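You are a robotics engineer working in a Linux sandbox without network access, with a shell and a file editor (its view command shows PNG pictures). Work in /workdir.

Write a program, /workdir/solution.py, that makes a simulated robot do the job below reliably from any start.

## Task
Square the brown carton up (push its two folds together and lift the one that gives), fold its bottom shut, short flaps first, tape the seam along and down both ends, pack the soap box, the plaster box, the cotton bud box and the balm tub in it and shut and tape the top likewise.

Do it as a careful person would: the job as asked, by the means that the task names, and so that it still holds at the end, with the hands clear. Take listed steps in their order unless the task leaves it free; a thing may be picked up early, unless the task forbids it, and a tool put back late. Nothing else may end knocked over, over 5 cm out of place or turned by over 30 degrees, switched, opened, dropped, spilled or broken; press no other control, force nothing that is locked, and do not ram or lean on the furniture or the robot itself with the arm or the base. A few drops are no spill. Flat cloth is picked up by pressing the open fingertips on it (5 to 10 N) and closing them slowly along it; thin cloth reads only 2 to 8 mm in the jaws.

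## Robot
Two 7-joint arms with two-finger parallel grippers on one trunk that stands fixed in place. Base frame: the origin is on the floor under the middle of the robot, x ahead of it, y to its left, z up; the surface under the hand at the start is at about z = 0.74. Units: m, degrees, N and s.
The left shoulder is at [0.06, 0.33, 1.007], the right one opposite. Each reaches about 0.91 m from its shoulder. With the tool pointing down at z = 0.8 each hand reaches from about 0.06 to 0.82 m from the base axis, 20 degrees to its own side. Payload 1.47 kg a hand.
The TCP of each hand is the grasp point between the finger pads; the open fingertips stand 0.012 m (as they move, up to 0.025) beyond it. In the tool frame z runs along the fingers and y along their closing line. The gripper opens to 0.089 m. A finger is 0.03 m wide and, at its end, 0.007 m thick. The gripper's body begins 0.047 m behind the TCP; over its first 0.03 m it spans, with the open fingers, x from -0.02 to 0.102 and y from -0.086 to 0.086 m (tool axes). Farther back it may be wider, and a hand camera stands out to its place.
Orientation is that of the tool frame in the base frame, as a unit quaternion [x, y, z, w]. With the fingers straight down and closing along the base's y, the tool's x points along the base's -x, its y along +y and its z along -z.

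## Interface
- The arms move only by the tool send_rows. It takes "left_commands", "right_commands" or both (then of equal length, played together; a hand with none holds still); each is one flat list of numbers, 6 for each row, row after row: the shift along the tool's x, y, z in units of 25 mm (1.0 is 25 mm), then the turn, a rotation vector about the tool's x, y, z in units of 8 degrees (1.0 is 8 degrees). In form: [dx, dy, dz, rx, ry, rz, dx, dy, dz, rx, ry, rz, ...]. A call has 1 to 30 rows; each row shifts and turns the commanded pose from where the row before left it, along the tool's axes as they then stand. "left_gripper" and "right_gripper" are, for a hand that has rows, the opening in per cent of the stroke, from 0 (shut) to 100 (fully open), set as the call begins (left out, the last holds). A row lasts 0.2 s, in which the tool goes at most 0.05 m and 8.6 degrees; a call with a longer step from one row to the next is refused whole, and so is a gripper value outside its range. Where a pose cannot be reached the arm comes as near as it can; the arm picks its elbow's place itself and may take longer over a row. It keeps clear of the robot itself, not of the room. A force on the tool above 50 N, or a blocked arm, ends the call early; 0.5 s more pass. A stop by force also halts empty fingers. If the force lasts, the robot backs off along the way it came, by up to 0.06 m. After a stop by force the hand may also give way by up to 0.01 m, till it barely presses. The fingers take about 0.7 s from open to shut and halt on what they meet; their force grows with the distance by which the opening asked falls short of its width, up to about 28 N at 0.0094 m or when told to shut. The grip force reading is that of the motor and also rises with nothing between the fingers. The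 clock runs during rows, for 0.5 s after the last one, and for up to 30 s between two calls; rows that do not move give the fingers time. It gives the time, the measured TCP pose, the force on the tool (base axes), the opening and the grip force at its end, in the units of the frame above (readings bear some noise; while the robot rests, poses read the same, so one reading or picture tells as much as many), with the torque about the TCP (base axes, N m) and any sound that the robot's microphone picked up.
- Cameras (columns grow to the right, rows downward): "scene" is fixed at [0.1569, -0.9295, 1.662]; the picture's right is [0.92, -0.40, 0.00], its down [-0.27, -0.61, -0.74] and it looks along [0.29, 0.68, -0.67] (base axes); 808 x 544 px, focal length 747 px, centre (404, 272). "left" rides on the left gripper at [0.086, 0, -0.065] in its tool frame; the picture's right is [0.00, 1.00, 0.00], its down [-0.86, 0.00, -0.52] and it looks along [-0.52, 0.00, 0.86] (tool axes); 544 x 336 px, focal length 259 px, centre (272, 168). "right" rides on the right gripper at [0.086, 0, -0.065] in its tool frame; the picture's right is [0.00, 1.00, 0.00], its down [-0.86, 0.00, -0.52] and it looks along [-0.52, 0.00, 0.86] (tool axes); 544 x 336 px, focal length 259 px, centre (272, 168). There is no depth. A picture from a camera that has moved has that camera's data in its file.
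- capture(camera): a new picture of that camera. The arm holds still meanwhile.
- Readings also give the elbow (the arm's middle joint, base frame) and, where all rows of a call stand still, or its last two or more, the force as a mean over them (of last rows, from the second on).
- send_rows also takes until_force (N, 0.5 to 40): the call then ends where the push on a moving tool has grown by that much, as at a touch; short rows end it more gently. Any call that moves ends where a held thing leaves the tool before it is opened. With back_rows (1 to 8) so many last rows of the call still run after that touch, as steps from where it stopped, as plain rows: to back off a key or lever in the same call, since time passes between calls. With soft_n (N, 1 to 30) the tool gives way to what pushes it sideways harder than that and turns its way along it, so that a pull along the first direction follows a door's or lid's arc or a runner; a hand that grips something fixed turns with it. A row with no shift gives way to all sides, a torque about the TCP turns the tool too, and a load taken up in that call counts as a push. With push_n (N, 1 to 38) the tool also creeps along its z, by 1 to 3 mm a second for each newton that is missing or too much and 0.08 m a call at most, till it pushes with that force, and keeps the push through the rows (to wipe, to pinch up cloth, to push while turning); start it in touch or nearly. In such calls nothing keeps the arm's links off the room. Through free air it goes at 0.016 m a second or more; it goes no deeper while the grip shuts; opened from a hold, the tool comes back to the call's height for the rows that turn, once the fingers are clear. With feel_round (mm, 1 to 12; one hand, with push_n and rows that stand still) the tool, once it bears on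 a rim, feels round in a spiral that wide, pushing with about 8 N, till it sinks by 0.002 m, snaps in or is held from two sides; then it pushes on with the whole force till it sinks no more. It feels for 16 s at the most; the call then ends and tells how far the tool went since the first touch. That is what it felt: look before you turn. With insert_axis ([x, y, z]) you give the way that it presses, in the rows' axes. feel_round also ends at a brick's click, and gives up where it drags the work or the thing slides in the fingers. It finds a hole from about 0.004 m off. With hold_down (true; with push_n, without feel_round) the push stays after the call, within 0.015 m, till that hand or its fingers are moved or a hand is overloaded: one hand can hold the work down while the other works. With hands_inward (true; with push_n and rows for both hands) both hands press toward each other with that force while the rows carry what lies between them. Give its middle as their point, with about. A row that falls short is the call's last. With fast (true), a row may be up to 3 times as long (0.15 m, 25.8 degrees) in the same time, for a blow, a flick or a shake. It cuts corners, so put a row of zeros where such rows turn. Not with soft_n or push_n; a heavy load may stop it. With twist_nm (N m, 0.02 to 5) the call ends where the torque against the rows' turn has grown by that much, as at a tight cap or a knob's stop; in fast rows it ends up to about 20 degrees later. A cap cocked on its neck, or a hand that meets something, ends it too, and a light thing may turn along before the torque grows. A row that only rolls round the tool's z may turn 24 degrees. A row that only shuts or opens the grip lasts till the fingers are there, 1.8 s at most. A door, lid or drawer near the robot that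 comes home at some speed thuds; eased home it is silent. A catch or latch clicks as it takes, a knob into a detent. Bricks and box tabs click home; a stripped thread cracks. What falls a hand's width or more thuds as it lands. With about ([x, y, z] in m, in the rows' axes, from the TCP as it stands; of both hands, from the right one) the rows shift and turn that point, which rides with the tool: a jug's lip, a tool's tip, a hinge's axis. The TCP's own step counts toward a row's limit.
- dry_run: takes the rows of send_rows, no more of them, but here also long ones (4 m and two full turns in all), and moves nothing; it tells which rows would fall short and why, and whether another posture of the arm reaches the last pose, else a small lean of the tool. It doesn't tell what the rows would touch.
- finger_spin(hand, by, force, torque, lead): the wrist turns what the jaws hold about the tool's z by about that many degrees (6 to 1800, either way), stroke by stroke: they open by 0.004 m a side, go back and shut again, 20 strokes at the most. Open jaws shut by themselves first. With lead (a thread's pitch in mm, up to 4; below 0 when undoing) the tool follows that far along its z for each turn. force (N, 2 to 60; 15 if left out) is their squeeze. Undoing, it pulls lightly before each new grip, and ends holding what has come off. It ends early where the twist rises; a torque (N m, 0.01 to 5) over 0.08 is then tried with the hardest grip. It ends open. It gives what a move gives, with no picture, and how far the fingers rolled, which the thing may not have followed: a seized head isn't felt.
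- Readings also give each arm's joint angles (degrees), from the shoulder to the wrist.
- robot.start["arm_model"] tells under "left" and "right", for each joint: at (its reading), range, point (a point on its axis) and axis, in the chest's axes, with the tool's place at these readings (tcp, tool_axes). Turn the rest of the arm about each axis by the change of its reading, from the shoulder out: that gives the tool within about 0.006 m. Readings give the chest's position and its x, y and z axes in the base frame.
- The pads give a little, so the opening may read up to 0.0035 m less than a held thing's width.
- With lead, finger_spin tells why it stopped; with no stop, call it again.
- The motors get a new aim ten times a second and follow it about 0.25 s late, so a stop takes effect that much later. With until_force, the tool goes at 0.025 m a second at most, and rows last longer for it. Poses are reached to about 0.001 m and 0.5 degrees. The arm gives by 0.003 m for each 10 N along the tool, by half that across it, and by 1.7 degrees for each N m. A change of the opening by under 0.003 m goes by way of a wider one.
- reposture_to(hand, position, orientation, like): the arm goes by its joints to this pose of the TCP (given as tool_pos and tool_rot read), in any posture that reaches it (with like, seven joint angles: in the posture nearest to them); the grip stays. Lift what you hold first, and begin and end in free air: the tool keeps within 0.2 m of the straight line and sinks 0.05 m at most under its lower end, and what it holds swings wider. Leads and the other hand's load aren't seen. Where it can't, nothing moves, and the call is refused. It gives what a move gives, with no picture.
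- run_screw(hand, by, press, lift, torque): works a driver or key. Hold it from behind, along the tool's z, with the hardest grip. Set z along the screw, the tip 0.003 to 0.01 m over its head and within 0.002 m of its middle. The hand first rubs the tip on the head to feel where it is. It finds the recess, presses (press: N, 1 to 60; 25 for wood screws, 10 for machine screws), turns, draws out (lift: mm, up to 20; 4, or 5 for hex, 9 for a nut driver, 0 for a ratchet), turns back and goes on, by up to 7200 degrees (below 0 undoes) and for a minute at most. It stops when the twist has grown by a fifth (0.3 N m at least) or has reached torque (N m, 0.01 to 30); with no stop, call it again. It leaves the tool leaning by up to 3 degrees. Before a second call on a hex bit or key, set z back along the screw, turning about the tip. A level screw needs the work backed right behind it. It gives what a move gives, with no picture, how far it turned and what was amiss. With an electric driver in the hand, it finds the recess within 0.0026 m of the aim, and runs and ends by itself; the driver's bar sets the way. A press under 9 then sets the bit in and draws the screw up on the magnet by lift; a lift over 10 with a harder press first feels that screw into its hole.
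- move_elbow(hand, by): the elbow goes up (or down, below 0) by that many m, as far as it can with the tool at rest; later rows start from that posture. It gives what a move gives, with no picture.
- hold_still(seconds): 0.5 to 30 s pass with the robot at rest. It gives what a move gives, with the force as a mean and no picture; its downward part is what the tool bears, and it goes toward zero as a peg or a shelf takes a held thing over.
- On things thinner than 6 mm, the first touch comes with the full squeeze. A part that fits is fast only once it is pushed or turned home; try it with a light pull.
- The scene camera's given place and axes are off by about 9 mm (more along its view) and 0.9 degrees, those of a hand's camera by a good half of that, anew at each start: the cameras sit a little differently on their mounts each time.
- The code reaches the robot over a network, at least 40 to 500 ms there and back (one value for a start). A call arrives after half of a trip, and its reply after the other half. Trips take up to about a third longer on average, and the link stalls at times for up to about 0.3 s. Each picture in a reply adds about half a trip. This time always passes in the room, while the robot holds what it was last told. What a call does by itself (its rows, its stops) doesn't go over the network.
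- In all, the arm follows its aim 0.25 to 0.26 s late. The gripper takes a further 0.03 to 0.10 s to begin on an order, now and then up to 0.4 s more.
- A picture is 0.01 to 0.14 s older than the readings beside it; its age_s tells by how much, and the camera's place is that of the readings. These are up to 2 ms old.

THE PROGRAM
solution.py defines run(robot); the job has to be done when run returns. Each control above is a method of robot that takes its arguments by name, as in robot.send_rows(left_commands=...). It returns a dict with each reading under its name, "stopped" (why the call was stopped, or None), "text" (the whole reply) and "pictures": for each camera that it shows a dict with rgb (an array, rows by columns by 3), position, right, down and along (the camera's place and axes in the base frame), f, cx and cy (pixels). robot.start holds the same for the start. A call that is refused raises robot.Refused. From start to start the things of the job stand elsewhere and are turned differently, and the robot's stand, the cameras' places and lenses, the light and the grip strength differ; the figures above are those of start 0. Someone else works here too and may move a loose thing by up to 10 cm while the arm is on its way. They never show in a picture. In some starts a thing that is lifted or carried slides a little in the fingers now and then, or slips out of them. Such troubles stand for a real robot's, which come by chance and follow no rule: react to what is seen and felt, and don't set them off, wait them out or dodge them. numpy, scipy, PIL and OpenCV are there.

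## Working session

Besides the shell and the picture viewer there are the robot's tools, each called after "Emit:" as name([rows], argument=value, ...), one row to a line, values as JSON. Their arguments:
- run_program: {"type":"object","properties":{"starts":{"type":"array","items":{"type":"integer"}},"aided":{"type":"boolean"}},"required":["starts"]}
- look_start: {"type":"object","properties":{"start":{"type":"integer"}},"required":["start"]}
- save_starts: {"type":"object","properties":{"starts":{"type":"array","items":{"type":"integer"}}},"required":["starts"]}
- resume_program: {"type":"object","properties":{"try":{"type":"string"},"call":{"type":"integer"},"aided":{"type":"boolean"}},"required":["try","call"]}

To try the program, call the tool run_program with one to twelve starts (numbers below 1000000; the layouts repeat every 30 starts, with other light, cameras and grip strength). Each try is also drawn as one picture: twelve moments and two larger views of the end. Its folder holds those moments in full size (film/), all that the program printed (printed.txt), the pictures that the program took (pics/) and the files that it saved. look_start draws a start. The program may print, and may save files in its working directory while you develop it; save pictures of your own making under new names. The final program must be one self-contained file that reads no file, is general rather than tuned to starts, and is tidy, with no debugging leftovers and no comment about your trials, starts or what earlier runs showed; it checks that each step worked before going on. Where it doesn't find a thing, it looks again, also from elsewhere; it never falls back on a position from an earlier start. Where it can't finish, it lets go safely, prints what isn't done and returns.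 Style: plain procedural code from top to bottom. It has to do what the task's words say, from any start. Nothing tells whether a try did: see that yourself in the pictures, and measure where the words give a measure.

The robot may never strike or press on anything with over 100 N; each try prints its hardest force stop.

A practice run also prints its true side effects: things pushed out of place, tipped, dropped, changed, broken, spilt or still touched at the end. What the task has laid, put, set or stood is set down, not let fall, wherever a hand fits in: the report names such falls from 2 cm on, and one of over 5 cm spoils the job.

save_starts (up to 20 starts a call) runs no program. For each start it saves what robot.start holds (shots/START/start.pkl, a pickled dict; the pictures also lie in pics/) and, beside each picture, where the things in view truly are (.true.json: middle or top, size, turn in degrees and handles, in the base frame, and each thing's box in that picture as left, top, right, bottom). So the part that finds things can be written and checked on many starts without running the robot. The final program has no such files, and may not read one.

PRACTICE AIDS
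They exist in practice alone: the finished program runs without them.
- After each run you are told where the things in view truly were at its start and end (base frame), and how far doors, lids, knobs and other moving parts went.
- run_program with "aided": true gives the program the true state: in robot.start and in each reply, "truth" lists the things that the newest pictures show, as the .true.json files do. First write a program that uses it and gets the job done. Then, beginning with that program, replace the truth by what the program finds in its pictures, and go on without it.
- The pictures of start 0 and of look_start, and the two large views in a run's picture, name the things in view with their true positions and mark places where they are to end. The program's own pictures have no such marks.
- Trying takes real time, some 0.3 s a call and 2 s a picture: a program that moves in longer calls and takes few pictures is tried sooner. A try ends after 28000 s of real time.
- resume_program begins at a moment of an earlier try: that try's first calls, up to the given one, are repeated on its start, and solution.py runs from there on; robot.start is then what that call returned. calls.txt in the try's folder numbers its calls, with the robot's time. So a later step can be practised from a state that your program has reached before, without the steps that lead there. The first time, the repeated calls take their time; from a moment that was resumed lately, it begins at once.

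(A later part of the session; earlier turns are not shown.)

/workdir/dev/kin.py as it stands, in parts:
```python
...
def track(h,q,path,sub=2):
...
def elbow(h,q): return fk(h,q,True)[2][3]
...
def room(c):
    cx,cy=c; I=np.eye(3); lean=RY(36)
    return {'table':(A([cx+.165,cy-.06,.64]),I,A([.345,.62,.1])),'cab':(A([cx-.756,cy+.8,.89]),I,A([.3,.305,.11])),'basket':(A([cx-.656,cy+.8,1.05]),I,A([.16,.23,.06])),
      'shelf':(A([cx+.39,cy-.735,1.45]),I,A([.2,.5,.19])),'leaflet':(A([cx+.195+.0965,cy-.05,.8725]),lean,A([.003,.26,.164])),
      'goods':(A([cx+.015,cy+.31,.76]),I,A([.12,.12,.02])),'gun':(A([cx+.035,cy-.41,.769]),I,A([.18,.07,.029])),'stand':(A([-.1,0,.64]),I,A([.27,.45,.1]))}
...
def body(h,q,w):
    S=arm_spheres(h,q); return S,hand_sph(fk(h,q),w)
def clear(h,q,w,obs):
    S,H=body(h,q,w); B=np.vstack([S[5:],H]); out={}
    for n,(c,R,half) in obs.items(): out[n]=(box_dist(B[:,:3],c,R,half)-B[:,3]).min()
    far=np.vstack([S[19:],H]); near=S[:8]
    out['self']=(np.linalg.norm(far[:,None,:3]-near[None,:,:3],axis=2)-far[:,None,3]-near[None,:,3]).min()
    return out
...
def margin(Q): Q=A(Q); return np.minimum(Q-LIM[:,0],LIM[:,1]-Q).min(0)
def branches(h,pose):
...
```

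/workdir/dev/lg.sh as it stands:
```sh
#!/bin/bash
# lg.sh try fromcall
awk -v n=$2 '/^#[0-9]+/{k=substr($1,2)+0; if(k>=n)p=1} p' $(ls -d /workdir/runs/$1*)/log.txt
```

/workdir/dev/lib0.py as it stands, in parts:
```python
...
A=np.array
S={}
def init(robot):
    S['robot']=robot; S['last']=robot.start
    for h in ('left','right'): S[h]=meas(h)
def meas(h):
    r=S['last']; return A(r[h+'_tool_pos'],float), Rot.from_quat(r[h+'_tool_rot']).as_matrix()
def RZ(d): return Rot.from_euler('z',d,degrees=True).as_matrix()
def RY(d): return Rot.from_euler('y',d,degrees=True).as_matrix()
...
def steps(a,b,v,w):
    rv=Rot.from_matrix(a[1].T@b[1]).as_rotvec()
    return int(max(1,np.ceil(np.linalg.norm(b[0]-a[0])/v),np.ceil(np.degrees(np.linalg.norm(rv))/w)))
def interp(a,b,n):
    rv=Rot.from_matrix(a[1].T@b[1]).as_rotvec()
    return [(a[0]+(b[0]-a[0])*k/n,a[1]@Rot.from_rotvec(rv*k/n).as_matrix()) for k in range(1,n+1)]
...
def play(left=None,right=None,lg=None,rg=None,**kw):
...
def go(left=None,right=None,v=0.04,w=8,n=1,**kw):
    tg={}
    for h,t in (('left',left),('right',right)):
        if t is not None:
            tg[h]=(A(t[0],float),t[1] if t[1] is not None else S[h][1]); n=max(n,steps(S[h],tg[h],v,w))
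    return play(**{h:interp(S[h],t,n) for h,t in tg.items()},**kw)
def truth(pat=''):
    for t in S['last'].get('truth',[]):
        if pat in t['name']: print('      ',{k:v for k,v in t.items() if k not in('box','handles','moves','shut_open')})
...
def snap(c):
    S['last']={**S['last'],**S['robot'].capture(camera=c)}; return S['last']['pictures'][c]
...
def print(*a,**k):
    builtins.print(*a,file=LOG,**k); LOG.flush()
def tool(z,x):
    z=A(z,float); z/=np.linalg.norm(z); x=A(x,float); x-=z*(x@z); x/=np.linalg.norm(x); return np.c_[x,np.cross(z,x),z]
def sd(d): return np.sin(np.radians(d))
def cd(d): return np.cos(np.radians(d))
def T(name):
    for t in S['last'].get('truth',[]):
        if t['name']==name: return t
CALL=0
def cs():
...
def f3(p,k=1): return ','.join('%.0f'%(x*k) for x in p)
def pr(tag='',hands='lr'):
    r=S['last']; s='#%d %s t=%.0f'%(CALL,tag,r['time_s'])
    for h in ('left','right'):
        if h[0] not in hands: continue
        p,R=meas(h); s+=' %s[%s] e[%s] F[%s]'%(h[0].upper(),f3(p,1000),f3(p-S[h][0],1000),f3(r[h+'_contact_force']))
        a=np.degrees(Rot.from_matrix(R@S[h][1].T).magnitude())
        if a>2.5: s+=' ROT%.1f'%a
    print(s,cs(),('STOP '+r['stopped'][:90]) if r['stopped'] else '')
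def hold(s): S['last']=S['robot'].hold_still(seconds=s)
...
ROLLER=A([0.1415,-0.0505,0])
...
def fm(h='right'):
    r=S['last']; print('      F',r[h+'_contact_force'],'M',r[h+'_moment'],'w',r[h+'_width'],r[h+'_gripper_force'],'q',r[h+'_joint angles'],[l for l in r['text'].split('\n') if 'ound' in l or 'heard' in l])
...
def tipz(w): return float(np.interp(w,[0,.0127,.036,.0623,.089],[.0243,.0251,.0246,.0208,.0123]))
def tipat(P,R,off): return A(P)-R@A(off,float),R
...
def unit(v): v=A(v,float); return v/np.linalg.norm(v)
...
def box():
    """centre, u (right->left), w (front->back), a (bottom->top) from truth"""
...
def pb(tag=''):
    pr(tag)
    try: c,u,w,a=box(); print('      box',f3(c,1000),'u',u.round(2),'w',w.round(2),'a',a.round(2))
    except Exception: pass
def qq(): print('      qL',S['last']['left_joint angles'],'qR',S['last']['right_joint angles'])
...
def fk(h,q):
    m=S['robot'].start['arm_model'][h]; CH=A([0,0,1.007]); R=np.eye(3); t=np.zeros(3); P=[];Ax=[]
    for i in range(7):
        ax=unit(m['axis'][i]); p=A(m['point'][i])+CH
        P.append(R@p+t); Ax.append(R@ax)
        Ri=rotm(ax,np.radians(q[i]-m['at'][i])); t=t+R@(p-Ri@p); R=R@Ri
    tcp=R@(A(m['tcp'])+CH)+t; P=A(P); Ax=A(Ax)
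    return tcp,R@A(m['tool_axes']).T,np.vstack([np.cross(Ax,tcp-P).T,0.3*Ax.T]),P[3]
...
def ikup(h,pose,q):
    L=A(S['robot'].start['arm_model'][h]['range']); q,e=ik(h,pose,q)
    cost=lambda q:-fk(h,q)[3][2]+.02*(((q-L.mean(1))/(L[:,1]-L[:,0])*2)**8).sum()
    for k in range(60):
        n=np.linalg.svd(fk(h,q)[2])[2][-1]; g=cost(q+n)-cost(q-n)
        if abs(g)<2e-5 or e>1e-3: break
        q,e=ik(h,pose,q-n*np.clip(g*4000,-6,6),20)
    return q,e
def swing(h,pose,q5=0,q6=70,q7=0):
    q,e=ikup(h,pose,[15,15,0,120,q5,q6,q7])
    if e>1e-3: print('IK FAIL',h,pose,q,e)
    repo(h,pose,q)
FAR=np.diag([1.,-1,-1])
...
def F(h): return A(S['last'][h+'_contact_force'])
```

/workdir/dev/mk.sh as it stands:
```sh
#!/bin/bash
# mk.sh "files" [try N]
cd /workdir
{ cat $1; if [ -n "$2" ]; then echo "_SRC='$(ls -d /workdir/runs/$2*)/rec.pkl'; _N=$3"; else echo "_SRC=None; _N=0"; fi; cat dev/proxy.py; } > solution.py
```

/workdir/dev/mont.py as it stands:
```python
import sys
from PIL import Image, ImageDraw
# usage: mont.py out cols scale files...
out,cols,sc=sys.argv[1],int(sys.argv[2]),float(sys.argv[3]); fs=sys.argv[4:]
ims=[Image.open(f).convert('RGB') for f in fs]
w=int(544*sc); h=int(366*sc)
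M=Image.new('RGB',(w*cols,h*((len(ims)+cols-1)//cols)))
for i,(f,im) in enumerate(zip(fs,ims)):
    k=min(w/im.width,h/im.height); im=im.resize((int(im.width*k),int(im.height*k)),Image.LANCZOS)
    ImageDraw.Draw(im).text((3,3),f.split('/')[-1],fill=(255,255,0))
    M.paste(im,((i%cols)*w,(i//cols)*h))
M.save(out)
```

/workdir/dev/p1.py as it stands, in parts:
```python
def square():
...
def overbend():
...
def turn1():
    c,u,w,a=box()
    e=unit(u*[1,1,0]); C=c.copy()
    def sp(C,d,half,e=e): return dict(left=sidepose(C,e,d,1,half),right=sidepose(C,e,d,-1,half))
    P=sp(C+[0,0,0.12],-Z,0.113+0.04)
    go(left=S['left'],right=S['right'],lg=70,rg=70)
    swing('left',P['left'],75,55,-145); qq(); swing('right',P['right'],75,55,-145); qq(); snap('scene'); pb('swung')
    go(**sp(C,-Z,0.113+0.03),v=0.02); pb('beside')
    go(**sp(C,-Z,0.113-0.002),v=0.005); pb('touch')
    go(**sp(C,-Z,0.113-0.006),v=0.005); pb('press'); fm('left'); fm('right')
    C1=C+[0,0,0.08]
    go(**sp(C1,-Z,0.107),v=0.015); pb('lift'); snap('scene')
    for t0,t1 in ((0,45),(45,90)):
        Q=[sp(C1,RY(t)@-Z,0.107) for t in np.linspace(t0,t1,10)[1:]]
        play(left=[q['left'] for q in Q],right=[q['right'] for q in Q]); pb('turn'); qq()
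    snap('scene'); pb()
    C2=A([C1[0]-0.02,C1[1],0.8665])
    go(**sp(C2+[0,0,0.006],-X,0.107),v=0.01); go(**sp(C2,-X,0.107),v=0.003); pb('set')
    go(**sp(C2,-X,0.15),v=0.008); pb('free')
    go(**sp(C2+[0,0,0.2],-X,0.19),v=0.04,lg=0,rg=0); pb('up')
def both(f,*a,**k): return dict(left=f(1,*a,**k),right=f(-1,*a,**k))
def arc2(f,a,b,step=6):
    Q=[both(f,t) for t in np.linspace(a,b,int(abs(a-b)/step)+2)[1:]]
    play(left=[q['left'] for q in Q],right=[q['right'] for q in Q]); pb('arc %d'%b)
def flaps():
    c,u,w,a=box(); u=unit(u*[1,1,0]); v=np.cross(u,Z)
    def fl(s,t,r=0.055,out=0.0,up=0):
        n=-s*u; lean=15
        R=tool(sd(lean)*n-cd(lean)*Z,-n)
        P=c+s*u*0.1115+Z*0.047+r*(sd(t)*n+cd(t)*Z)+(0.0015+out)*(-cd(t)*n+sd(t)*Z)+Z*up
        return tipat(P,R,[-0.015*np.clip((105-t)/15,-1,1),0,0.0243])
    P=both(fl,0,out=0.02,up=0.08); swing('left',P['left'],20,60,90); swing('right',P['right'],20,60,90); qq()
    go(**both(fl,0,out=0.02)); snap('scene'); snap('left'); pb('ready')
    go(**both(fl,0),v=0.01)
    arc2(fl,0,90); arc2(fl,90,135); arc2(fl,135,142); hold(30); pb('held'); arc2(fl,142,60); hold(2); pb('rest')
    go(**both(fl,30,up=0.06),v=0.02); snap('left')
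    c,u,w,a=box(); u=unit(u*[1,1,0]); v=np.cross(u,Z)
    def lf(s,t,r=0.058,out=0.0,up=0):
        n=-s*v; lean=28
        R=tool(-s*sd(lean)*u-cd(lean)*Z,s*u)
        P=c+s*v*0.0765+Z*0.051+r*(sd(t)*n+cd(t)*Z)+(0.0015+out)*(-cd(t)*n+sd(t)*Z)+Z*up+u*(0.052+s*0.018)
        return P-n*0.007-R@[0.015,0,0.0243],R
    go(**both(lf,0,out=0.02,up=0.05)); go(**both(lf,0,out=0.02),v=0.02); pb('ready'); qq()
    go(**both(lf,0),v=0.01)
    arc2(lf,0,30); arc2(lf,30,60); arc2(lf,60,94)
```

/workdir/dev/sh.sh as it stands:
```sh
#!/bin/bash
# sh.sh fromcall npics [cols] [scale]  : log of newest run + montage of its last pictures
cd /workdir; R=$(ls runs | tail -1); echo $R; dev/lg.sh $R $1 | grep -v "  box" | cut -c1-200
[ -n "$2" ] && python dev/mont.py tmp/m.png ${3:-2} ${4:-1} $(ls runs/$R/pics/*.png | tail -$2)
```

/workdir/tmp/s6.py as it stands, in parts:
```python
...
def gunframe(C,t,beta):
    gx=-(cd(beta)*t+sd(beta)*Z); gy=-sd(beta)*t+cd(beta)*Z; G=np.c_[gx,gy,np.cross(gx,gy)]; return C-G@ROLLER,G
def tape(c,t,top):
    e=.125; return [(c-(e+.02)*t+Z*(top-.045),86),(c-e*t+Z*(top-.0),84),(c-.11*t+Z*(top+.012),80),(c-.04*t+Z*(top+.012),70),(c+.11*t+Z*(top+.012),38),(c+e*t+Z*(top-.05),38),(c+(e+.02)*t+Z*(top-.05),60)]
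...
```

```bash
cd /workdir; cat > tmp/s7.py <<'E'
import sys; sys.path.insert(0,'/workdir/dev'); sys.path.insert(0,'/workdir/tmp')
from s6 import *
def gun_sph(o,G):
    L=[(x,-.019,0,.018) for x in np.arange(-.14,-.03,.025)]+[(.0345+.03*cd(a),.008+.03*sd(a),0,.036) for a in range(0,360,45)]+[(.1,-.035,0,.03),(.135,-.045,0,.03)]
    L=A(L); return np.c_[L[:,:3]@G.T+o,L[:,3]]
def dist(a,b): return (np.linalg.norm(a[:,None,:3]-b[None,:,:3],axis=2)-a[:,None,3]-b[None,:,3]).min()
def holdp(c,top,u,phi,lam,camx,w=.06):
    d=A([-cd(phi),sd(phi),0]); R=tool(-sd(lam)*d-cd(lam)*Z,camx*d)
    return c+Y*u+Z*top-R@[.015*camx,0,tipz(w)],R
if __name__=='__main__':
  tau=100; gp=A([-.115,-.019,0]); gR=tool([sd(tau),0,-cd(tau)],[cd(tau),0,sd(tau)])
  for c0,x,y in ((.371,.43,-.08),(.571,.50,-.08),(.571,.50,-.14)):
   obs=room((c0,-.005)); obs.pop('gun')
   for top in (.918,.847):
    c=A([x,y,0]); fr=[gunframe(C,t,bb) for C,bb in tape(c,t,top)][:4]; path=[(o+G@gp,G@gR) for o,G in fr]
    q,e=ikup('right',path[0],[15,15,0,120,0,70,0]); Q=track('right',q,path)
    B=[np.vstack(body('right',v,.022)+(gun_sph(*f),)) for v,f in zip(Q,fr)]
    for phi in (25,40):
     for lam in (40,55):
      for camx in (1,):
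       P=holdp(c,top,-.03,phi,lam,camx)
       for q in branches('left',P):
        if q[5]<0 and abs(q[4])>100: continue
        L=np.vstack(body('left',q,.06)); cl=clear('left',q,.06,obs); k=min((v,n) for n,v in cl.items())
        print(x,y,top,phi,lam,camx,q.round().astype(int),elbow('left',q).round(2),'m%.0f'%margin([q]).min(),'d',A([dist(L,b) for b in B]).round(3),k[1],'%.3f'%k[0])
E
python tmp/s7.py
```

```text
0.43 -0.08 0.918 25 40 1 [  38    6   14  127  -59   21 -103] [0.12 0.27 1.29] m54 d [ 0.042  0.055  0.034 -0.025] cab 0.148
0.43 -0.08 0.918 25 40 1 [135  43 -83 127  57  19 172] [-0.05  0.15  1.22] m3 d [ 0.075  0.055  0.034 -0.025] cab 0.148
0.43 -0.08 0.918 25 55 1 [  29    5   24  129 -103   25  -60] [0.11 0.28 1.3 ] m52 d [ 0.057  0.048  0.03  -0.02 ] cab 0.148
0.43 -0.08 0.918 40 40 1 [  31    5   15  131  -49    7 -127] [0.12 0.28 1.29] m48 d [ 0.042  0.034  0.027 -0.027] cab 0.148
0.43 -0.08 0.918 40 40 1 [125  17 -70 132  38   4 164] [0.04 0.22 1.28] m11 d [ 0.068  0.048  0.029 -0.027] cab 0.148
0.43 -0.08 0.918 40 55 1 [  18    6   30  126 -130   10  -48] [0.12 0.28 1.29] m45 d [ 0.024  0.033  0.021 -0.03 ] cab 0.148
0.43 -0.08 0.918 40 55 1 [122  22 -68 120 162   1  44] [0.03 0.19 1.27] m13 d [ 0.063  0.041  0.022 -0.03 ] cab 0.148
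0.43 -0.08 0.918 40 55 1 [ 42  11  22 139  45 -31 150] [0.13 0.24 1.28] m25 d [ 0.063  0.041  0.021 -0.03 ] self 0.141
0.43 -0.08 0.918 40 55 1 [ 118   19  -68  144   -3  -25 -157] [0.05 0.21 1.28] m18 d [ 0.063  0.041  0.021 -0.03 ] self 0.128
0.43 -0.08 0.847 25 40 1 [ 49  14   1 125 -79  16 -82] [0.14 0.24 1.28] m56 d [ 0.013  0.037  0.034 -0.025] table 0.108
0.43 -0.08 0.847 25 40 1 [120  36 -61 129  57   3 172] [0.   0.14 1.23] m3 d [ 0.075  0.055  0.034 -0.025] table 0.108
0.43 -0.08 0.847 25 55 1 [  48   13    7  128 -117   28  -43] [0.14 0.24 1.28] m53 d [ 0.041  0.048  0.03  -0.02 ] table 0.080
0.43 -0.08 0.847 25 55 1 [ 66  28   5 129  62 -43 154] [0.13 0.16 1.24] m21 d [ 0.07   0.048  0.03  -0.02 ] table 0.080
0.43 -0.08 0.847 25 55 1 [ 114   37  -51  138   35  -24 -164] [0.01 0.13 1.22] m11 d [ 0.07   0.048  0.03  -0.02 ] table 0.080
0.43 -0.08 0.847 40 40 1 [ 45  15  -2 125 -88   2 -89] [0.15 0.24 1.28] m56 d [-0.011  0.004  0.007 -0.027] table 0.108
0.43 -0.08 0.847 40 40 1 [ 85  19 -24 130  61  -9 141] [0.09 0.19 1.27] m34 d [ 0.068  0.048  0.029 -0.027] table 0.108
0.43 -0.08 0.847 40 40 1 [  86   19  -43  133  -42  -10 -127] [0.1  0.2  1.27] m48 d [ 0.036  0.034  0.026 -0.027] table 0.108
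0.43 -0.08 0.847 40 55 1 [  32   14   18  127 -146   18  -31] [0.15 0.25 1.28] m29 d [ 0.01   0.039  0.021 -0.03 ] table 0.080
0.43 -0.08 0.847 40 55 1 [112  29 -59 123 173  10  36] [0.04 0.16 1.25] m2 d [ 0.063  0.041  0.021 -0.03 ] table 0.080
0.43 -0.08 0.847 40 55 1 [  90   26  -36  143    7  -37 -164] [0.09 0.16 1.25] m11 d [ 0.063  0.041  0.021 -0.03 ] table 0.080
0.43 -0.08 0.847 40 55 1 [ 43  24  18 140  32 -42 161] [0.17 0.21 1.26] m14 d [ 0.063  0.041  0.021 -0.03 ] table 0.080
0.5 -0.08 0.918 25 40 1 [  43   13    2  118  -52   17 -114] [0.14 0.25 1.28] m61 d [ 0.06   0.055  0.034 -0.025] cab 0.092
0.5 -0.08 0.918 25 40 1 [114  36 -69 119  48  15 172] [0.03 0.14 1.23] m3 d [ 0.075  0.055  0.034 -0.025] cab 0.092
0.5 -0.08 0.918 25 55 1 [  39   12    7  120 -106   18  -62] [0.14 0.25 1.28] m61 d [ 0.064  0.048  0.03  -0.02 ] cab 0.092
0.5 -0.08 0.918 25 55 1 [ 113   33  -69  132   -4  -14 -139] [0.04 0.15 1.24] m36 d [ 0.07   0.048  0.03  -0.02 ] cab 0.092
0.5 -0.08 0.918 40 40 1 [  27   13   15  122  -38    6 -143] [0.16 0.27 1.28] m32 d [ 0.062  0.048  0.028 -0.027] cab 0.092
0.5 -0.08 0.918 40 40 1 [ 90  18 -42 123  35   6 159] [0.1  0.2  1.27] m16 d [ 0.068  0.048  0.029 -0.027] cab 0.092
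0.5 -0.08 0.918 40 55 1 [  24   15   18  114 -136    5  -47] [0.17 0.27 1.28] m39 d [ 0.027  0.033  0.021 -0.03 ] cab 0.092
0.5 -0.08 0.918 40 55 1 [ 91  21 -43 111 152   1  45] [0.09 0.19 1.27] m23 d [ 0.063  0.041  0.021 -0.03 ] cab 0.092
0.5 -0.08 0.918 40 55 1 [ 30  17  25 131  38 -27 148] [0.16 0.24 1.27] m27 d [ 0.063  0.041  0.021 -0.03 ] cab 0.092
0.5 -0.08 0.918 40 55 1 [  86   20  -46  134  -16  -24 -152] [0.11 0.2  1.27] m23 d [ 0.063  0.041  0.021 -0.03 ] cab 0.092
0.5 -0.08 0.847 25 40 1 [ 45  21  -2 117 -72  11 -94] [0.17 0.22 1.26] m64 d [ 0.032  0.05   0.034 -0.025] cab 0.092
0.5 -0.08 0.847 25 40 1 [ 98  34 -48 121  46   2 173] [0.07 0.13 1.23] m2 d [ 0.075  0.055  0.034 -0.025] cab 0.092
0.5 -0.08 0.847 25 55 1 [  44   20    3  118 -122   22  -44] [0.17 0.22 1.26] m53 d [ 0.051  0.048  0.03  -0.02 ] table 0.081
0.5 -0.08 0.847 25 55 1 [ 58  31   4 123  56 -38 152] [0.16 0.16 1.23] m23 d [ 0.07   0.048  0.03  -0.02 ] table 0.081
0.5 -0.08 0.847 25 55 1 [  97   38  -46  131   21  -24 -159] [0.07 0.12 1.22] m16 d [ 0.07   0.048  0.03  -0.02 ] table 0.081
0.5 -0.08 0.847 40 40 1 [  46   22   -8  120  -59   -4 -121] [0.18 0.22 1.26] m54 d [ 0.03   0.029  0.021 -0.027] cab 0.092
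0.5 -0.08 0.847 40 40 1 [ 67  24 -14 122  50  -5 144] [0.14 0.19 1.26] m31 d [ 0.068  0.048  0.029 -0.027] cab 0.092
0.5 -0.08 0.847 40 55 1 [  28   22   16  115 -153   13  -29] [0.19 0.24 1.26] m22 d [ 0.018  0.041  0.021 -0.03 ] table 0.080
0.5 -0.08 0.847 40 55 1 [ 82  27 -36 113 170   9  28] [0.11 0.17 1.25] m5 d [ 0.063  0.041  0.021 -0.03 ] table 0.080
0.5 -0.08 0.847 40 55 1 [ 33  28  20 132  25 -37 158] [0.2  0.21 1.24] m17 d [ 0.063  0.041  0.021 -0.03 ] table 0.080
0.5 -0.08 0.847 40 55 1 [  73   30  -29  133   -5  -34 -161] [0.14 0.16 1.24] m14 d [ 0.063  0.041  0.021 -0.03 ] table 0.080
0.5 -0.14 0.918 25 40 1 [  51   20   -1  108  -48   21 -115] [0.16 0.21 1.26] m60 d [ 0.061  0.055  0.034 -0.025] cab 0.092
0.5 -0.14 0.918 25 55 1 [ 48  19   2 111 -96  21 -69] [0.16 0.22 1.27] m70 d [ 0.07   0.048  0.03  -0.02 ] cab 0.092
0.5 -0.14 0.918 25 55 1 [ 68  32  -2  99  93 -32 114] [0.14 0.14 1.23] m61 d [ 0.07   0.048  0.03  -0.02 ] cab 0.092
0.5 -0.14 0.918 25 55 1 [106  37 -66 117 -46  -6 -96] [0.05 0.13 1.23] m64 d [ 0.07   0.048  0.03  -0.02 ] cab 0.092
0.5 -0.14 0.918 40 40 1 [  39   20    8  112  -38   11 -139] [0.17 0.23 1.26] m36 d [ 0.057  0.045  0.029 -0.027] cab 0.092
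0.5 -0.14 0.918 40 40 1 [ 89  26 -40 112  31   9 168] [0.1  0.17 1.25] m7 d [ 0.068  0.048  0.029 -0.027] cab 0.092
0.5 -0.14 0.918 40 55 1 [  39   21    6  107 -119    6  -60] [0.18 0.23 1.26] m56 d [ 0.034  0.031  0.021 -0.03 ] cab 0.092
0.5 -0.14 0.918 40 55 1 [ 54  24   7 118  50 -23 142] [0.15 0.19 1.25] m33 d [ 0.063  0.041  0.021 -0.03 ] cab 0.092
0.5 -0.14 0.918 40 55 1 [  88   27  -44  124  -15  -19 -147] [0.1  0.17 1.25] m28 d [ 0.063  0.041  0.021 -0.03 ] cab 0.092
0.5 -0.14 0.847 25 40 1 [  51   28   -2  107  -62   16 -100] [0.18 0.19 1.24] m74 d [ 0.038  0.055  0.034 -0.025] cab 0.092
0.5 -0.14 0.847 25 40 1 [105  49 -57 108  58  14 172] [0.04 0.09 1.18] m3 d [ 0.075  0.055  0.034 -0.025] cab 0.092
0.5 -0.14 0.847 25 55 1 [  50   27    1  109 -111   23  -53] [0.18 0.19 1.24] m64 d [ 0.053  0.048  0.03  -0.02 ] table 0.081
0.5 -0.14 0.847 25 55 1 [ 67  39  -1 106  72 -34 139] [0.15 0.12 1.2 ] m36 d [ 0.07   0.048  0.03  -0.02 ] table 0.081
0.5 -0.14 0.847 25 55 1 [ 103   47  -54  121    6  -16 -137] [0.05 0.09 1.18] m38 d [ 0.07   0.048  0.03  -0.02 ] table 0.081
0.5 -0.14 0.847 40 40 1 [  47   28   -3  111  -53    2 -123] [0.19 0.2  1.24] m52 d [ 0.035  0.031  0.023 -0.027] cab 0.092
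0.5 -0.14 0.847 40 40 1 [ 78  32 -26 112  43   0 158] [0.12 0.14 1.23] m17 d [ 0.068  0.048  0.029 -0.027] cab 0.092
0.5 -0.14 0.847 40 55 1 [  39   28    9  106 -139   12  -40] [0.2  0.21 1.24] m36 d [ 0.019  0.036  0.021 -0.03 ] table 0.080
0.5 -0.14 0.847 40 55 1 [ 86  37 -37 101 167   4  39] [0.11 0.12 1.22] m8 d [ 0.063  0.041  0.021 -0.03 ] table 0.080
0.5 -0.14 0.847 40 55 1 [ 46  33  13 120  35 -33 153] [0.19 0.17 1.22] m22 d [ 0.063  0.041  0.021 -0.03 ] table 0.080
0.5 -0.14 0.847 40 55 1 [  79   36  -32  123   -1  -28 -158] [0.13 0.13 1.22] m17 d [ 0.063  0.041  0.021 -0.03 ] table 0.080
```

```bash
cd /workdir; python - <<'E'
s=open('dev/p1.py').read()
s=s.replace("C2=A([C1[0]-0.02,C1[1],0.8665])","C2=A([min(C1[0],0.50),C1[1]-0.04,0.8665])")
i=s.index("    c,u,w,a=box(); u=unit(u*[1,1,0]); v=np.cross(u,Z)\n    def lf")
s=s[:i]
open('dev/p2.py','w').write(s)
E
cat > dev/e8.py <<'E'
def frame():
    c,u,w,a=box(); u=unit(u*[1,1,0]); u*=np.sign(u[1]); return c,u,np.cross(u,Z)
def leanR(v,u,phi=28,lam=47):
    d=-cd(phi)*v+sd(phi)*u; return tool(-sd(lam)*d-cd(lam)*Z,d)
def holdpose(c,u,v,s,dz,w=0.06):
    return tipat(c+u*s+Z*(0.0525+dz),leanR(v,u),[0.015,0,tipz(w)])
def long_flaps():
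    c,u,v=frame()
    def lf(s,t,r=0.058,out=0.0,up=0):
        n=s*v
        P=c-n*0.0765+Z*0.051+r*(sd(t)*n+cd(t)*Z)+(0.0015+out)*(-cd(t)*n+sd(t)*Z)+Z*up-u*0.06
        if s>0:
            k=np.clip((t-35)/20,0,1); R=leanR(v,u); return P-n*0.003-R@[0.015*(2*k-1),0,0.0243],R
        R=tool(sd(28)*u-cd(28)*Z,-u); return P-n*0.007-R@[0.015,0,0.0243],R
    P=both(lf,0,out=0.02,up=0.07); go(right=P['right'])
    q,e=ikup('left',P['left'],[45,15,0,120,-70,20,-90]); print(q,e); go(left=(S['left'][0]+[-0.05,0.03,0.06],None)); joints('left',q); go(left=P['left']); qq()
    go(**both(lf,0,out=0.02),v=0.02); pb('ready'); snap('scene')
    go(**both(lf,0),v=0.01)
    arc2(lf,0,30); arc2(lf,30,60); arc2(lf,60,94); qq(); snap('scene')
    c,u,v=frame()
    go(left=holdpose(c,u,v,-0.031,0.002),lg=67,n=8); go(left=holdpose(c,u,v,-0.031,-0.010),n=3); pb('left holds')
    go(right=(S['right'][0]+[0,0,0.02],None),v=0.005); pb('right off')
    go(right=(S['right'][0]+[0,-0.15,0.12],None)); pb('right away'); snap('left'); qq()
GRIP=[A([-0.115,-0.019,0.004]),FAR]
def gs(tag=''):
    g=T('red tape gun'); p,R=meas('right'); G=R@GRIP[1].T; r=S['last']
    print('#%d'%CALL,tag,'roller',f3(p+G@(ROLLER-GRIP[0]),1000),'F',r['right_contact_force'],'M',r['right_moment'],'w%.1f'%(r['right_width']*1000),'g',r['right_gripper_force'],'FL',f3(F('left')),'slip',f3(G.T@(A(g['centre'])-p)+GRIP[0],1000) if g else '',cs()[:28],(r['stopped'] or '')[:60])
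def joints(h,q1,v=0.03,w=6,**kw):
    q0=A(S['last'][h+'_joint angles']); a=S[h]; path=[]
    for k in np.linspace(0,1,9)[1:]:
        b=fk(h,q0+(A(q1)-q0)*k)[:2]; path+=interp(a,b,steps(a,b,v,w)); a=b
    play(**{h:path},**kw)
def pick():
    snap('scene'); g=T('red tape gun'); G=RZ(g['yaw']); gc=A(g['centre']); S['gun0']=(gc,G)
    p=gc+G@GRIP[0]; R=G@RY(-10)@FAR
    swing('right',(p+[0,0,0.15],R)); go(right=(p+[0,0,0.05],R),rg=60,n=5); go(right=(p,R),v=0.008); hold(1); fm()
    go(right=(p,R),n=5,rg=21); fm()
    P=[(p+G@[0.26*(1-cd(a)),0,0.26*sd(a)],R) for a in np.linspace(0,60,25)[1:]]
    for k in range(3): play(right=P[8*k:8*k+8]); pr('lift','r'); fm()
    go(right=(P[-1][0]+[0,0,0.08],R),v=0.008); hold(1); pr('lift','r'); fm(); truth('gun')
    go(right=S['right'],n=4,rg=0); hold(1); snap('right'); snap('scene'); fm(); truth('gun')
def run(robot):
    init(robot)
    square(); overbend(); turn1(); flaps(); long_flaps(); pick()
E
dev/mk.sh "dev/lib0.py dev/p2.py dev/e8.py" 025 37; grep -n "^#3[4-9]" runs/025*/log.txt | cut -c1-150
```

```text
38:#35 turn t=91 L[575,69,899] e[2,6,-1] F[0,8,0] R[574,-208,899] e[1,-6,-1] F[0,-8,-0] C[0.521,-0.072,0.844] y-90 t45 W92.2 
41:#36 turn t=94 L[576,70,898] e[2,6,-1] F[-1,10,0] R[576,-207,899] e[3,-5,0] F[-0,-10,-0] C[0.499,-0.071,0.897] y-90 t90 W92.2 
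44:#37  t=94 L[576,70,898] e[2,6,-1] F[-1,10,0] R[576,-207,899] e[3,-5,0] F[-0,-10,-0] C[0.499,-0.072,0.897] y-90 t90 W92.1 
```

Emit:
resume_program(try="025_start5", call=37, aided=true)

```text
start 5: the program ran to its end; ended at 224 s after 51 calls; force stops 0; side effects: carton back bottom is still touched; carton front bottom is still touched; tape gun is still touched; picture: runs/039_start5/film.png
truly, at the start (base frame, m): brown carton middle [0.571, -0.005, 0.742], turned -90.0 degrees; soap box middle [0.524, 0.305, 0.761], turned -90.0 degrees; brown carton inside top [0.526, -0.005, 0.818], turned -90.0 degrees; plaster box middle [0.524, 0.215, 0.759], turned -90.0 degrees; cotton bud box middle [0.646, 0.305, 0.763], turned -90.0 degrees; balm tub middle [0.646, 0.215, 0.762], turned -90.0 degrees; brown carton back bottom flap middle [0.482, -0.155, 0.751], turned to 0.0 degrees (shut 90.0, open 0.0); brown carton right bottom flap middle [0.486, -0.19, 0.744], turned to -0.0 degrees (shut 90.0, open 0.0); brown carton front bottom flap middle [0.482, -0.005, 0.742], turned to 0.0 degrees (shut 90.0, open 0.0); brown carton left bottom flap middle [0.486, 0.03, 0.748], turned to 0.0 degrees (shut 90.0, open 0.0); brown carton back wall middle [0.571, -0.155, 0.751], turned to 178.0 degrees (shut 90.0, open 0.0); brown carton right wall middle [0.571, -0.19, 0.744], turned to 2.0 degrees (shut 90.0, open 0.0); goods board middle [0.586, 0.26, 0.744], turned -90.0 degrees; brown carton left wall middle [0.571, 0.03, 0.748], turned to 2.0 degrees (shut 90.0, open 0.0); brown carton back top flap middle [0.66, -0.155, 0.751], turned to 0.0 degrees (shut 90.0, open 0.0); brown carton right top flap middle [0.656, -0.19, 0.744],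 turned to -0.0 degrees (shut 90.0, open 0.0)
truly, at the end (base frame, m): brown carton middle [0.441, -0.11, 0.866], turned -87.0 degrees; soap box middle [0.524, 0.305, 0.761], turned -90.0 degrees; brown carton inside top [0.518, -0.107, 0.911], turned -87.0 degrees; plaster box middle [0.524, 0.215, 0.759], turned -90.0 degrees; cotton bud box middle [0.646, 0.305, 0.763], turned -90.0 degrees; balm tub middle [0.646, 0.215, 0.762], turned -90.0 degrees; brown carton right bottom flap middle [0.523, -0.184, 0.913], turned to 90.0 degrees (shut 90.0, open 0.0); brown carton front bottom flap middle [0.48, -0.109, 0.917], turned to 90.3 degrees (shut 90.0, open 0.0); brown carton back bottom flap middle [0.557, -0.112, 0.917], turned to 90.3 degrees (shut 90.0, open 0.0); brown carton right wall middle [0.523, -0.222, 0.866], turned to 87.4 degrees (shut 90.0, open 0.0); brown carton left bottom flap middle [0.513, -0.037, 0.913], turned to 90.0 degrees (shut 90.0, open 0.0); brown carton back wall middle [0.595, -0.11, 0.866], turned to 92.6 degrees (shut 90.0, open 0.0); red tape gun middle [0.674, -0.424, 0.959], turned -163.0 degrees; brown carton right top flap middle [0.523, -0.222, 0.781], turned to 0.0 degrees (shut 90.0, open 0.0); brown carton back top flap middle [0.591, -0.11, 0.778], turned to 5.5 degrees (shut 90.0, open 0.0); leaflet middle [0.927, -0.066, 0.873], turned -91.0 degrees
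truly, parts that move: brown carton back bottom flap turns from 90 (shut) to 0 (open) degrees: 0 at the start, 0 to 90.3 on the way, 90.3 at the end; brown carton right bottom flap turns from 90 (shut) to 0 (open) degrees: -0 at the start, -0 to 140.9 on the way, 90 at the end; brown carton front bottom flap turns from 90 (shut) to 0 (open) degrees: 0 at the start, 0 to 90.3 on the way, 90.3 at the end; brown carton left bottom flap turns from 90 (shut) to 0 (open) degrees: 0 at the start, 0 to 143.7 on the way, 90 at the end; brown carton back wall turns from 90 (shut) to 0 (open) degrees: 178 at the start, 45 to 178 on the way, 92.6 at the end; brown carton right wall turns from 90 (shut) to 0 (open) degrees: 2 at the start, 2 to 135 on the way, 87.4 at the end; brown carton left wall turns from 90 (shut) to 0 (open) degrees: 2 at the start, 2 to 135 on the way, 87.4 at the end; brown carton back top flap turns from 90 (shut) to 0 (open) degrees: 0 at the start, 0 to 5.5 on the way, 5.5 at the end
```

```bash
cd /workdir; cat runs/039*/printed.txt; dev/sh.sh 56 5 3 0.75
```

```text
039_start5
#62 ready t=179 L[375,-154,980] e[1,1,-0] F[0,-0,-0] R[605,-171,1005] e[-1,-2,2] F[0,-1,1] C[0.425,-0.109,0.866] y-90 t90 ft:1 lb:87 rb:85 W89.1 
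#65 arc 30 t=183 L[420,-157,976] e[-4,-2,2] F[-7,2,3] R[558,-170,998] e[2,-2,1] F[5,-1,1] C[0.424,-0.111,0.866] y-90 t90 bb:28 fb:24 lb:87 rb:86 W89.1 
#66 arc 60 t=185 L[461,-168,978] e[-3,-2,4] F[-7,1,4] R[535,-168,978] e[1,-0,2] F[4,-1,1] C[0.439,-0.121,0.866] y-87 t90 bb:64 bt:4 fb:41 lb:89 rb:87 W91.1 
#67 arc 94 t=187 L[475,-167,950] e[3,-1,8] F[2,-1,7] R[525,-169,947] e[-1,-1,4] F[-1,-0,5] C[0.437,-0.121,0.866] y-87 t90 bb:90 bt:3 fb:85 ft:1 lb:90 rb:90 W91.2 
      qL [37.0, 17.3, 14.3, 112.5, -78.2, 19.3, -90.5] qR [11.2, 2.5, -2.7, 121.4, 34.1, 56.2, 79.9]
#70 left holds t=192 L[510,-145,944] e[-0,-1,10] F[-2,1,11] R[525,-168,947] e[-0,-0,4] F[1,-1,4] C[0.441,-0.11,0.866] y-87 t90 bb:90 bt:5 fb:90 lb:90 rb:90 W87.4 
#71 right off t=195 L[510,-145,944] e[0,-1,10] F[-2,1,11] R[526,-167,963] e[0,0,0] F[0,-0,0] C[0.441,-0.11,0.866] y-87 t90 bb:90 bt:5 fb:90 ft:-1 lb:90 rb:90 W87.4 
#72 right away t=196 L[511,-145,944] e[1,-1,10] F[-3,2,11] R[526,-318,1079] e[0,-1,-4] F[-0,-1,-0] C[0.441,-0.11,0.866] y-87 t90 bb:90 bt:6 fb:90 ft:-1 lb:90 rb:90 W87.4 
      qL [34.6, 19.0, 12.2, 111.2, -79.6, 17.1, -90.5] qR [0.6, -0.6, -12.8, 102.5, 27.5, 84.8, 74.5]
      F [-0.8, 0.3, 0.4] M [0.03, 0.02, 0.05] w 0.0533 0.1 q [-5.5, 19.2, -9.5, 132.1, 19.5, 20.9, -40.0] []
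      F [0.9, 0.7, 0.2] M [-0.02, 0.02, 0.02] w 0.022 13.5 q [-5.5, 19.1, -9.4, 132.2, 19.5, 20.9, -40.2] []
#80 lift t=210 R[546,-458,861] e[-0,-2,-1] F[1,-0,-2] C[0.441,-0.11,0.866] y-87 t90 G[0.655,-0.423,0.821] y9 t22 bb:90 bt:6 fb:90 ft:-1 lb:90 W87.4 
      F [0.8, -0.1, -2.3] M [-0.15, 0.08, -0.03] w 0.022 14.6 q [-3.0, 9.0, -13.0, 127.9, 11.2, 34.4, -32.5] []
#81 lift t=213 R[592,-450,940] e[1,-0,-0] F[0,0,-2] C[0.441,-0.11,0.866] y-87 t90 G[0.685,-0.417,0.863] y9 t45 bb:90 bt:6 fb:90 ft:-1 lb:90 W87.4 
      F [0.1, 0.0, -2.0] M [-0.11, 0.08, 0.04] w 0.022 13.8 q [-2.0, 9.5, -12.7, 112.8, 8.3, 48.8, -27.5] []
#82 lift t=215 R[658,-439,998] e[-1,0,-0] F[-1,-1,-2] C[0.441,-0.11,0.866] y-87 t90 G[0.717,-0.413,0.89] y7 t72 bb:90 bt:6 fb:90 ft:-1 lb:90 W87.4 
      F [-0.6, -0.7, -2.5] M [-0.16, 0.08, -0.03] w 0.022 14.3 q [-1.7, 19.1, -11.7, 90.3, 8.2, 61.9, -23.5] []
#84 lift t=220 R[660,-441,1078] e[0,-1,-0] F[-0,-0,-5] C[0.441,-0.11,0.866] y-87 t90 G[0.674,-0.423,0.959] y-164 t100 bb:90 bt:6 fb:90 ft:-1 lb:90 W87.4 
      F [-0.5, -0.5, -4.7] M [-0.09, 0.01, -0.02] w 0.022 13.8 q [-2.7, 19.5, -11.8, 76.7, 7.9, 74.9, -22.6] []
       {'name': 'red tape gun', 'centre': [0.674, -0.423, 0.959], 'size': [0.307, 0.125, 0.058], 'yaw': -164.0, 'tilt': 100, 'foot_top_z': [0.801, 1.116]}
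      F [-0.2, -0.1, -4.3] M [-0.06, 0.06, 0.02] w 0.022 27.6 q [-2.6, 19.5, -11.8, 76.6, 7.8, 75.1, -22.5] []
       {'name': 'red tape gun', 'centre': [0.674, -0.424, 0.959], 'size': [0.307, 0.125, 0.058], 'yaw': -163.0, 'tilt': 100, 'foot_top_z': [0.801, 1.116]}
```

View /workdir/tmp/m.png

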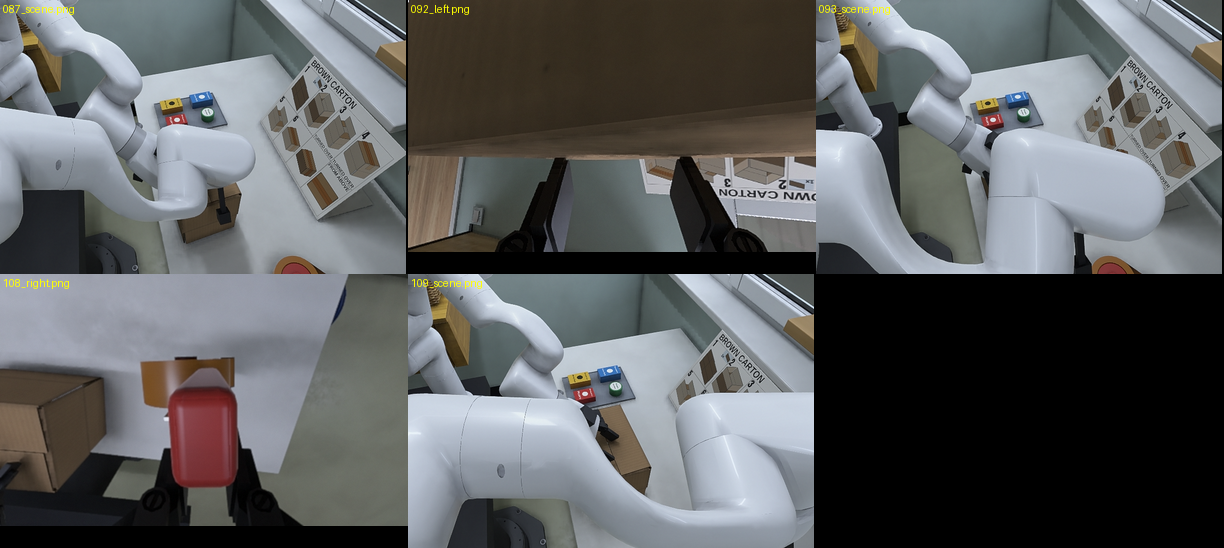

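```bash
cd /workdir; cat dev/cam.py; cat > dev/rec.py <<'E'
import pickle,glob
def load(tr):
    f=open(glob.glob('/workdir/runs/%s*/rec.pkl'%tr)[0],'rb'); L=[]
    try:
        while True: L.append(pickle.load(f))
    except EOFError: pass
    return L
E
python - <<'E'
import sys; sys.path.insert(0,'dev')
from rec import *; from kin import *
L=load('039')
for i,l in enumerate(L[1:],1):
    if i>=76 and l[0]!='x': print(i,l[0],l[1] if l[0]=='capture' else '',[ (t['centre'],t['yaw'],t['tilt'],t.get('handles'),t['foot_top_z']) for t in l[2].get('truth',[]) if 'gun' in t['name']])
p=[l for l in L[1:] if l[0]=='capture' and l[1]['camera']=='right'][-1][2]['pictures']['right']
Image.fromarray(p['rgb']).resize((1088,672)).save('tmp/m.png'); print({k:v for k,v in p.items() if k!='rgb'}); print(L[-3][2]['right_tool_pos'],Rot.from_quat(L[-3][2]['right_tool_rot']).as_matrix())
E
```

```text
import json,numpy as np
from PIL import Image
def load(f):
    d=json.load(open(f.replace('.png','.json'))); d={k:np.array(v) if isinstance(v,list) else v for k,v in d.items()}
    d['rgb']=np.array(Image.open(f).convert('RGB')); return d
def ray(p,u,v): return p['along']+p['right']*(u-p['cx'])/p['f']+p['down']*(v-p['cy'])/p['f']
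def onz(p,u,v,z):
    r=ray(p,u,v); return p['position']+r*(z-p['position'][2])/r[2]
def proj(p,X):
    d=np.asarray(X)-p['position']; z=d@p['along']; return np.stack([p['cx']+p['f']*(d@p['right'])/z,p['cy']+p['f']*(d@p['down'])/z],-1)
def tri(obs):
    M=np.zeros((3,3));b=np.zeros(3)
    for p,u,v in obs:
        r=ray(p,u,v); r/=np.linalg.norm(r); P=np.eye(3)-np.outer(r,r); M+=P; b+=P@p['position']
    return np.linalg.solve(M,b)
76 send_rows  [([0.642, -0.423, 0.769], 8.0, 0, [[0.552, -0.452, 0.769]], [0.74, 0.798])]
77 send_rows  [([0.642, -0.423, 0.769], 8.0, 0, [[0.552, -0.452, 0.769]], [0.74, 0.798])]
78 hold_still  [([0.642, -0.423, 0.769], 8.0, 0, [[0.552, -0.452, 0.769]], [0.74, 0.798])]
79 send_rows  [([0.642, -0.424, 0.769], 9.0, 0, [[0.552, -0.455, 0.769]], [0.74, 0.798])]
80 send_rows  [([0.655, -0.423, 0.821], 9.0, 22, [[0.572, -0.453, 0.855]], [0.736, 0.905])]
81 send_rows  [([0.685, -0.417, 0.863], 9.0, 45, [[0.623, -0.445, 0.929]], [0.734, 0.993])]
82 send_rows  [([0.717, -0.413, 0.89], 7.0, 72, [[0.691, -0.434, 0.979]], [0.734, 1.046])]
83 send_rows  [([0.674, -0.423, 0.958], -164.0, 100, [[0.692, -0.436, 1.051]], [0.801, 1.115])]
84 hold_still  [([0.674, -0.423, 0.959], -164.0, 100, [[0.692, -0.436, 1.051]], [0.801, 1.116])]
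85 send_rows  [([0.674, -0.424, 0.959], -163.0, 100, [[0.692, -0.436, 1.051]], [0.801, 1.116])]
86 hold_still  [([0.674, -0.424, 0.959], -163.0, 100, [[0.692, -0.436, 1.051]], [0.801, 1.116])]
87 capture {'camera': 'right'} [([0.674, -0.424, 0.959], -163.0, 100, [[0.692, -0.436, 1.051]], [0.801, 1.116])]
88 capture {'camera': 'scene'} [([0.674, -0.424, 0.959], -163.0, 100, [[0.692, -0.436, 1.051]], [0.801, 1.116])]
{'position': array([ 0.733, -0.431,  1.157]), 'right': array([ 0.134, -0.991, -0.   ]), 'down': array([-0.924, -0.125,  0.362]), 'along': array([-0.359, -0.049, -0.932]), 'f': 259.4, 'cx': 272.0, 'cy': 168.0, 'age_s': 0.028}
[0.6597, -0.441, 1.078] [[ 0.976  0.134  0.172]
 [ 0.132 -0.991  0.024]
 [ 0.174 -0.    -0.985]]
```

View /workdir/tmp/m.png

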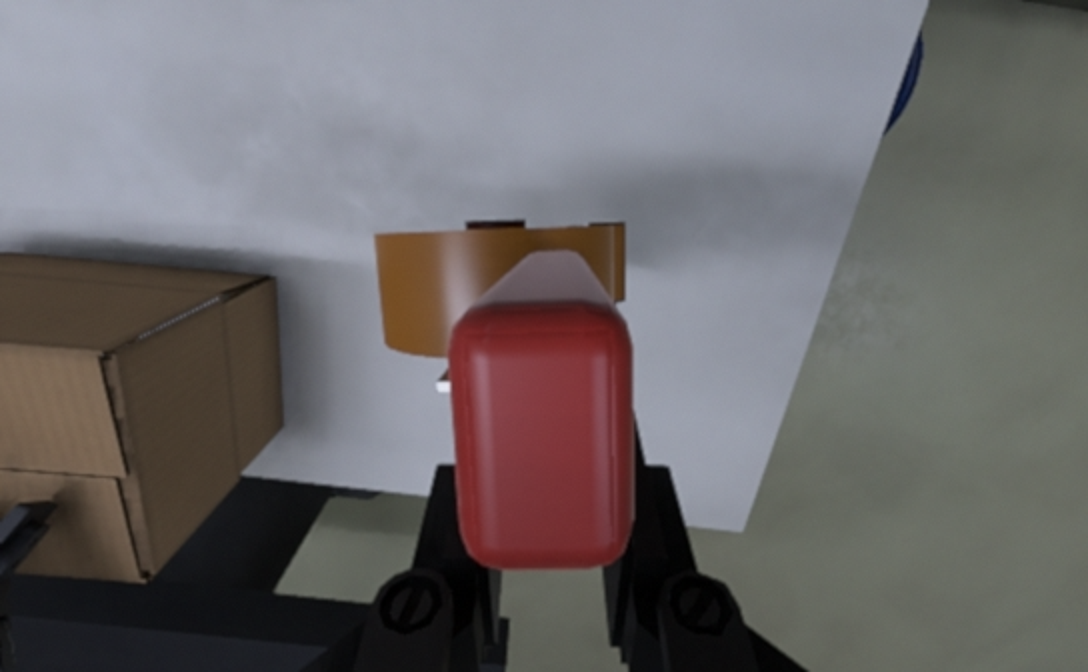

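```bash
cd /workdir; python - <<'E'
s=open('dev/e8.py').read()
i=s.index('def pick():')
s=s[:i]+'''def rel(tag=''):
    g=T('red tape gun'); p,R=meas('right'); c=R.T@(A(g['centre'])-p); h=R.T@(A(g['handles'][0])-p); d=c-h
    tau=np.degrees(np.arctan2(d[2],d[0])); gR=tool([sd(tau),0,-cd(tau)],[cd(tau),0,sd(tau)]); r=S['last']
    inp=np.degrees(np.arcsin(-d[1]/np.linalg.norm(d))-np.arctan2(.019,.094))
    print('#%d'%CALL,tag,'tau %.0f inplane %.1f'%(tau,inp),'tcp in gun',f3(A([-.094,-.019,0])-gR@h,1000),'F',r['right_contact_force'],'M',r['right_moment'],'w%.1f g%.0f'%(r['right_width']*1000,r['right_gripper_force']),'G',f3(g['centre'],1000),g['yaw'],g['tilt'],(r['stopped'] or '')[:50])
    return A([-.094,-.019,0])-gR@h,gR
def pick(gz,lean,rg,gx=-0.120,first=False):
    g=T('red tape gun'); G=RZ(g['yaw']); gc=A(g['centre']); S['gun0']=(gc,G)
    tip=gc+G@[gx,-0.019,gz]; R=G@RY(-lean)@FAR; print('--- gz',gz,'lean',lean,'rg',rg)
    at=lambda a,h=0:tipat(tip+G@[0.26*(1-cd(a)),0,0.26*sd(a)+h],R,[0,0,0.0245])
    if first: swing('right',at(0,0.15))
    go(right=at(0,0.05),rg=60,n=5); go(right=at(0),v=0.008)
    go(right=at(0),n=5,rg=rg); rel()
    P=[at(a) for a in np.linspace(0,60,25)[1:]]
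    for k in range(3): play(right=P[8*k:8*k+8]); rel()
    go(right=at(60,0.08),v=0.008); rel('hang')
    go(right=S['right'],n=4,rg=0); GRIP[:]=rel('tight'); snap('right')
def putback():
    gc,G=S['gun0']; nose=A([0.15,0,-0.029])
    def at(a,h=0,tau=None):
        Ga=G@RY(a); o=gc+G@nose-Ga@nose+Z*h
        return o+Ga@GRIP[0],(Ga@GRIP[1] if tau is None else G@RY(-tau)@FAR)
    go(right=at(65,0.02),v=0.02,w=5); rel('tilt'); go(right=at(65,0),v=0.005); rel('nose')
    t0=np.degrees(np.arctan2((G.T@S['right'][1])[0,2],-(G.T@S['right'][1])[2,2]))
    piv=A([0,0,0.02]); pg=GRIP[0]+GRIP[1]@piv
    def at2(a):
        Ga=G@RY(a); o=gc+G@nose-Ga@nose; return tipat(o+Ga@pg,G@RY(-t0*a/65)@FAR,piv)
    for a0,a1 in ((65,45),(45,20),(20,0)):
        play(right=[at2(a) for a in np.linspace(a0,a1,9)[1:]],rg=21); rel('lay')
    go(right=S['right'],rg=60,n=4); go(right=(S['right'][0]+Z*0.06,None)); rel('free')
def run(robot):
    init(robot)
    square(); overbend(); turn1(); flaps(); long_flaps(); snap('scene')
    pick(-0.006,0,21,first=True); putback()
    pick(-0.014,-12,21); putback()
    pick(-0.006,0,19); putback()
'''
open('dev/e9.py','w').write(s)
E
grep -n "capture\|reposture" runs/039*/calls.txt | tail -6; dev/mk.sh "dev/lib0.py dev/p2.py dev/e9.py" 039 74
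```

```text
68:68 187.3 s capture
73:73 196.8 s capture
74:74 197.2 s capture
75:75 200.3 s reposture_to
87:87 223.6 s capture
88:88 223.9 s capture
```

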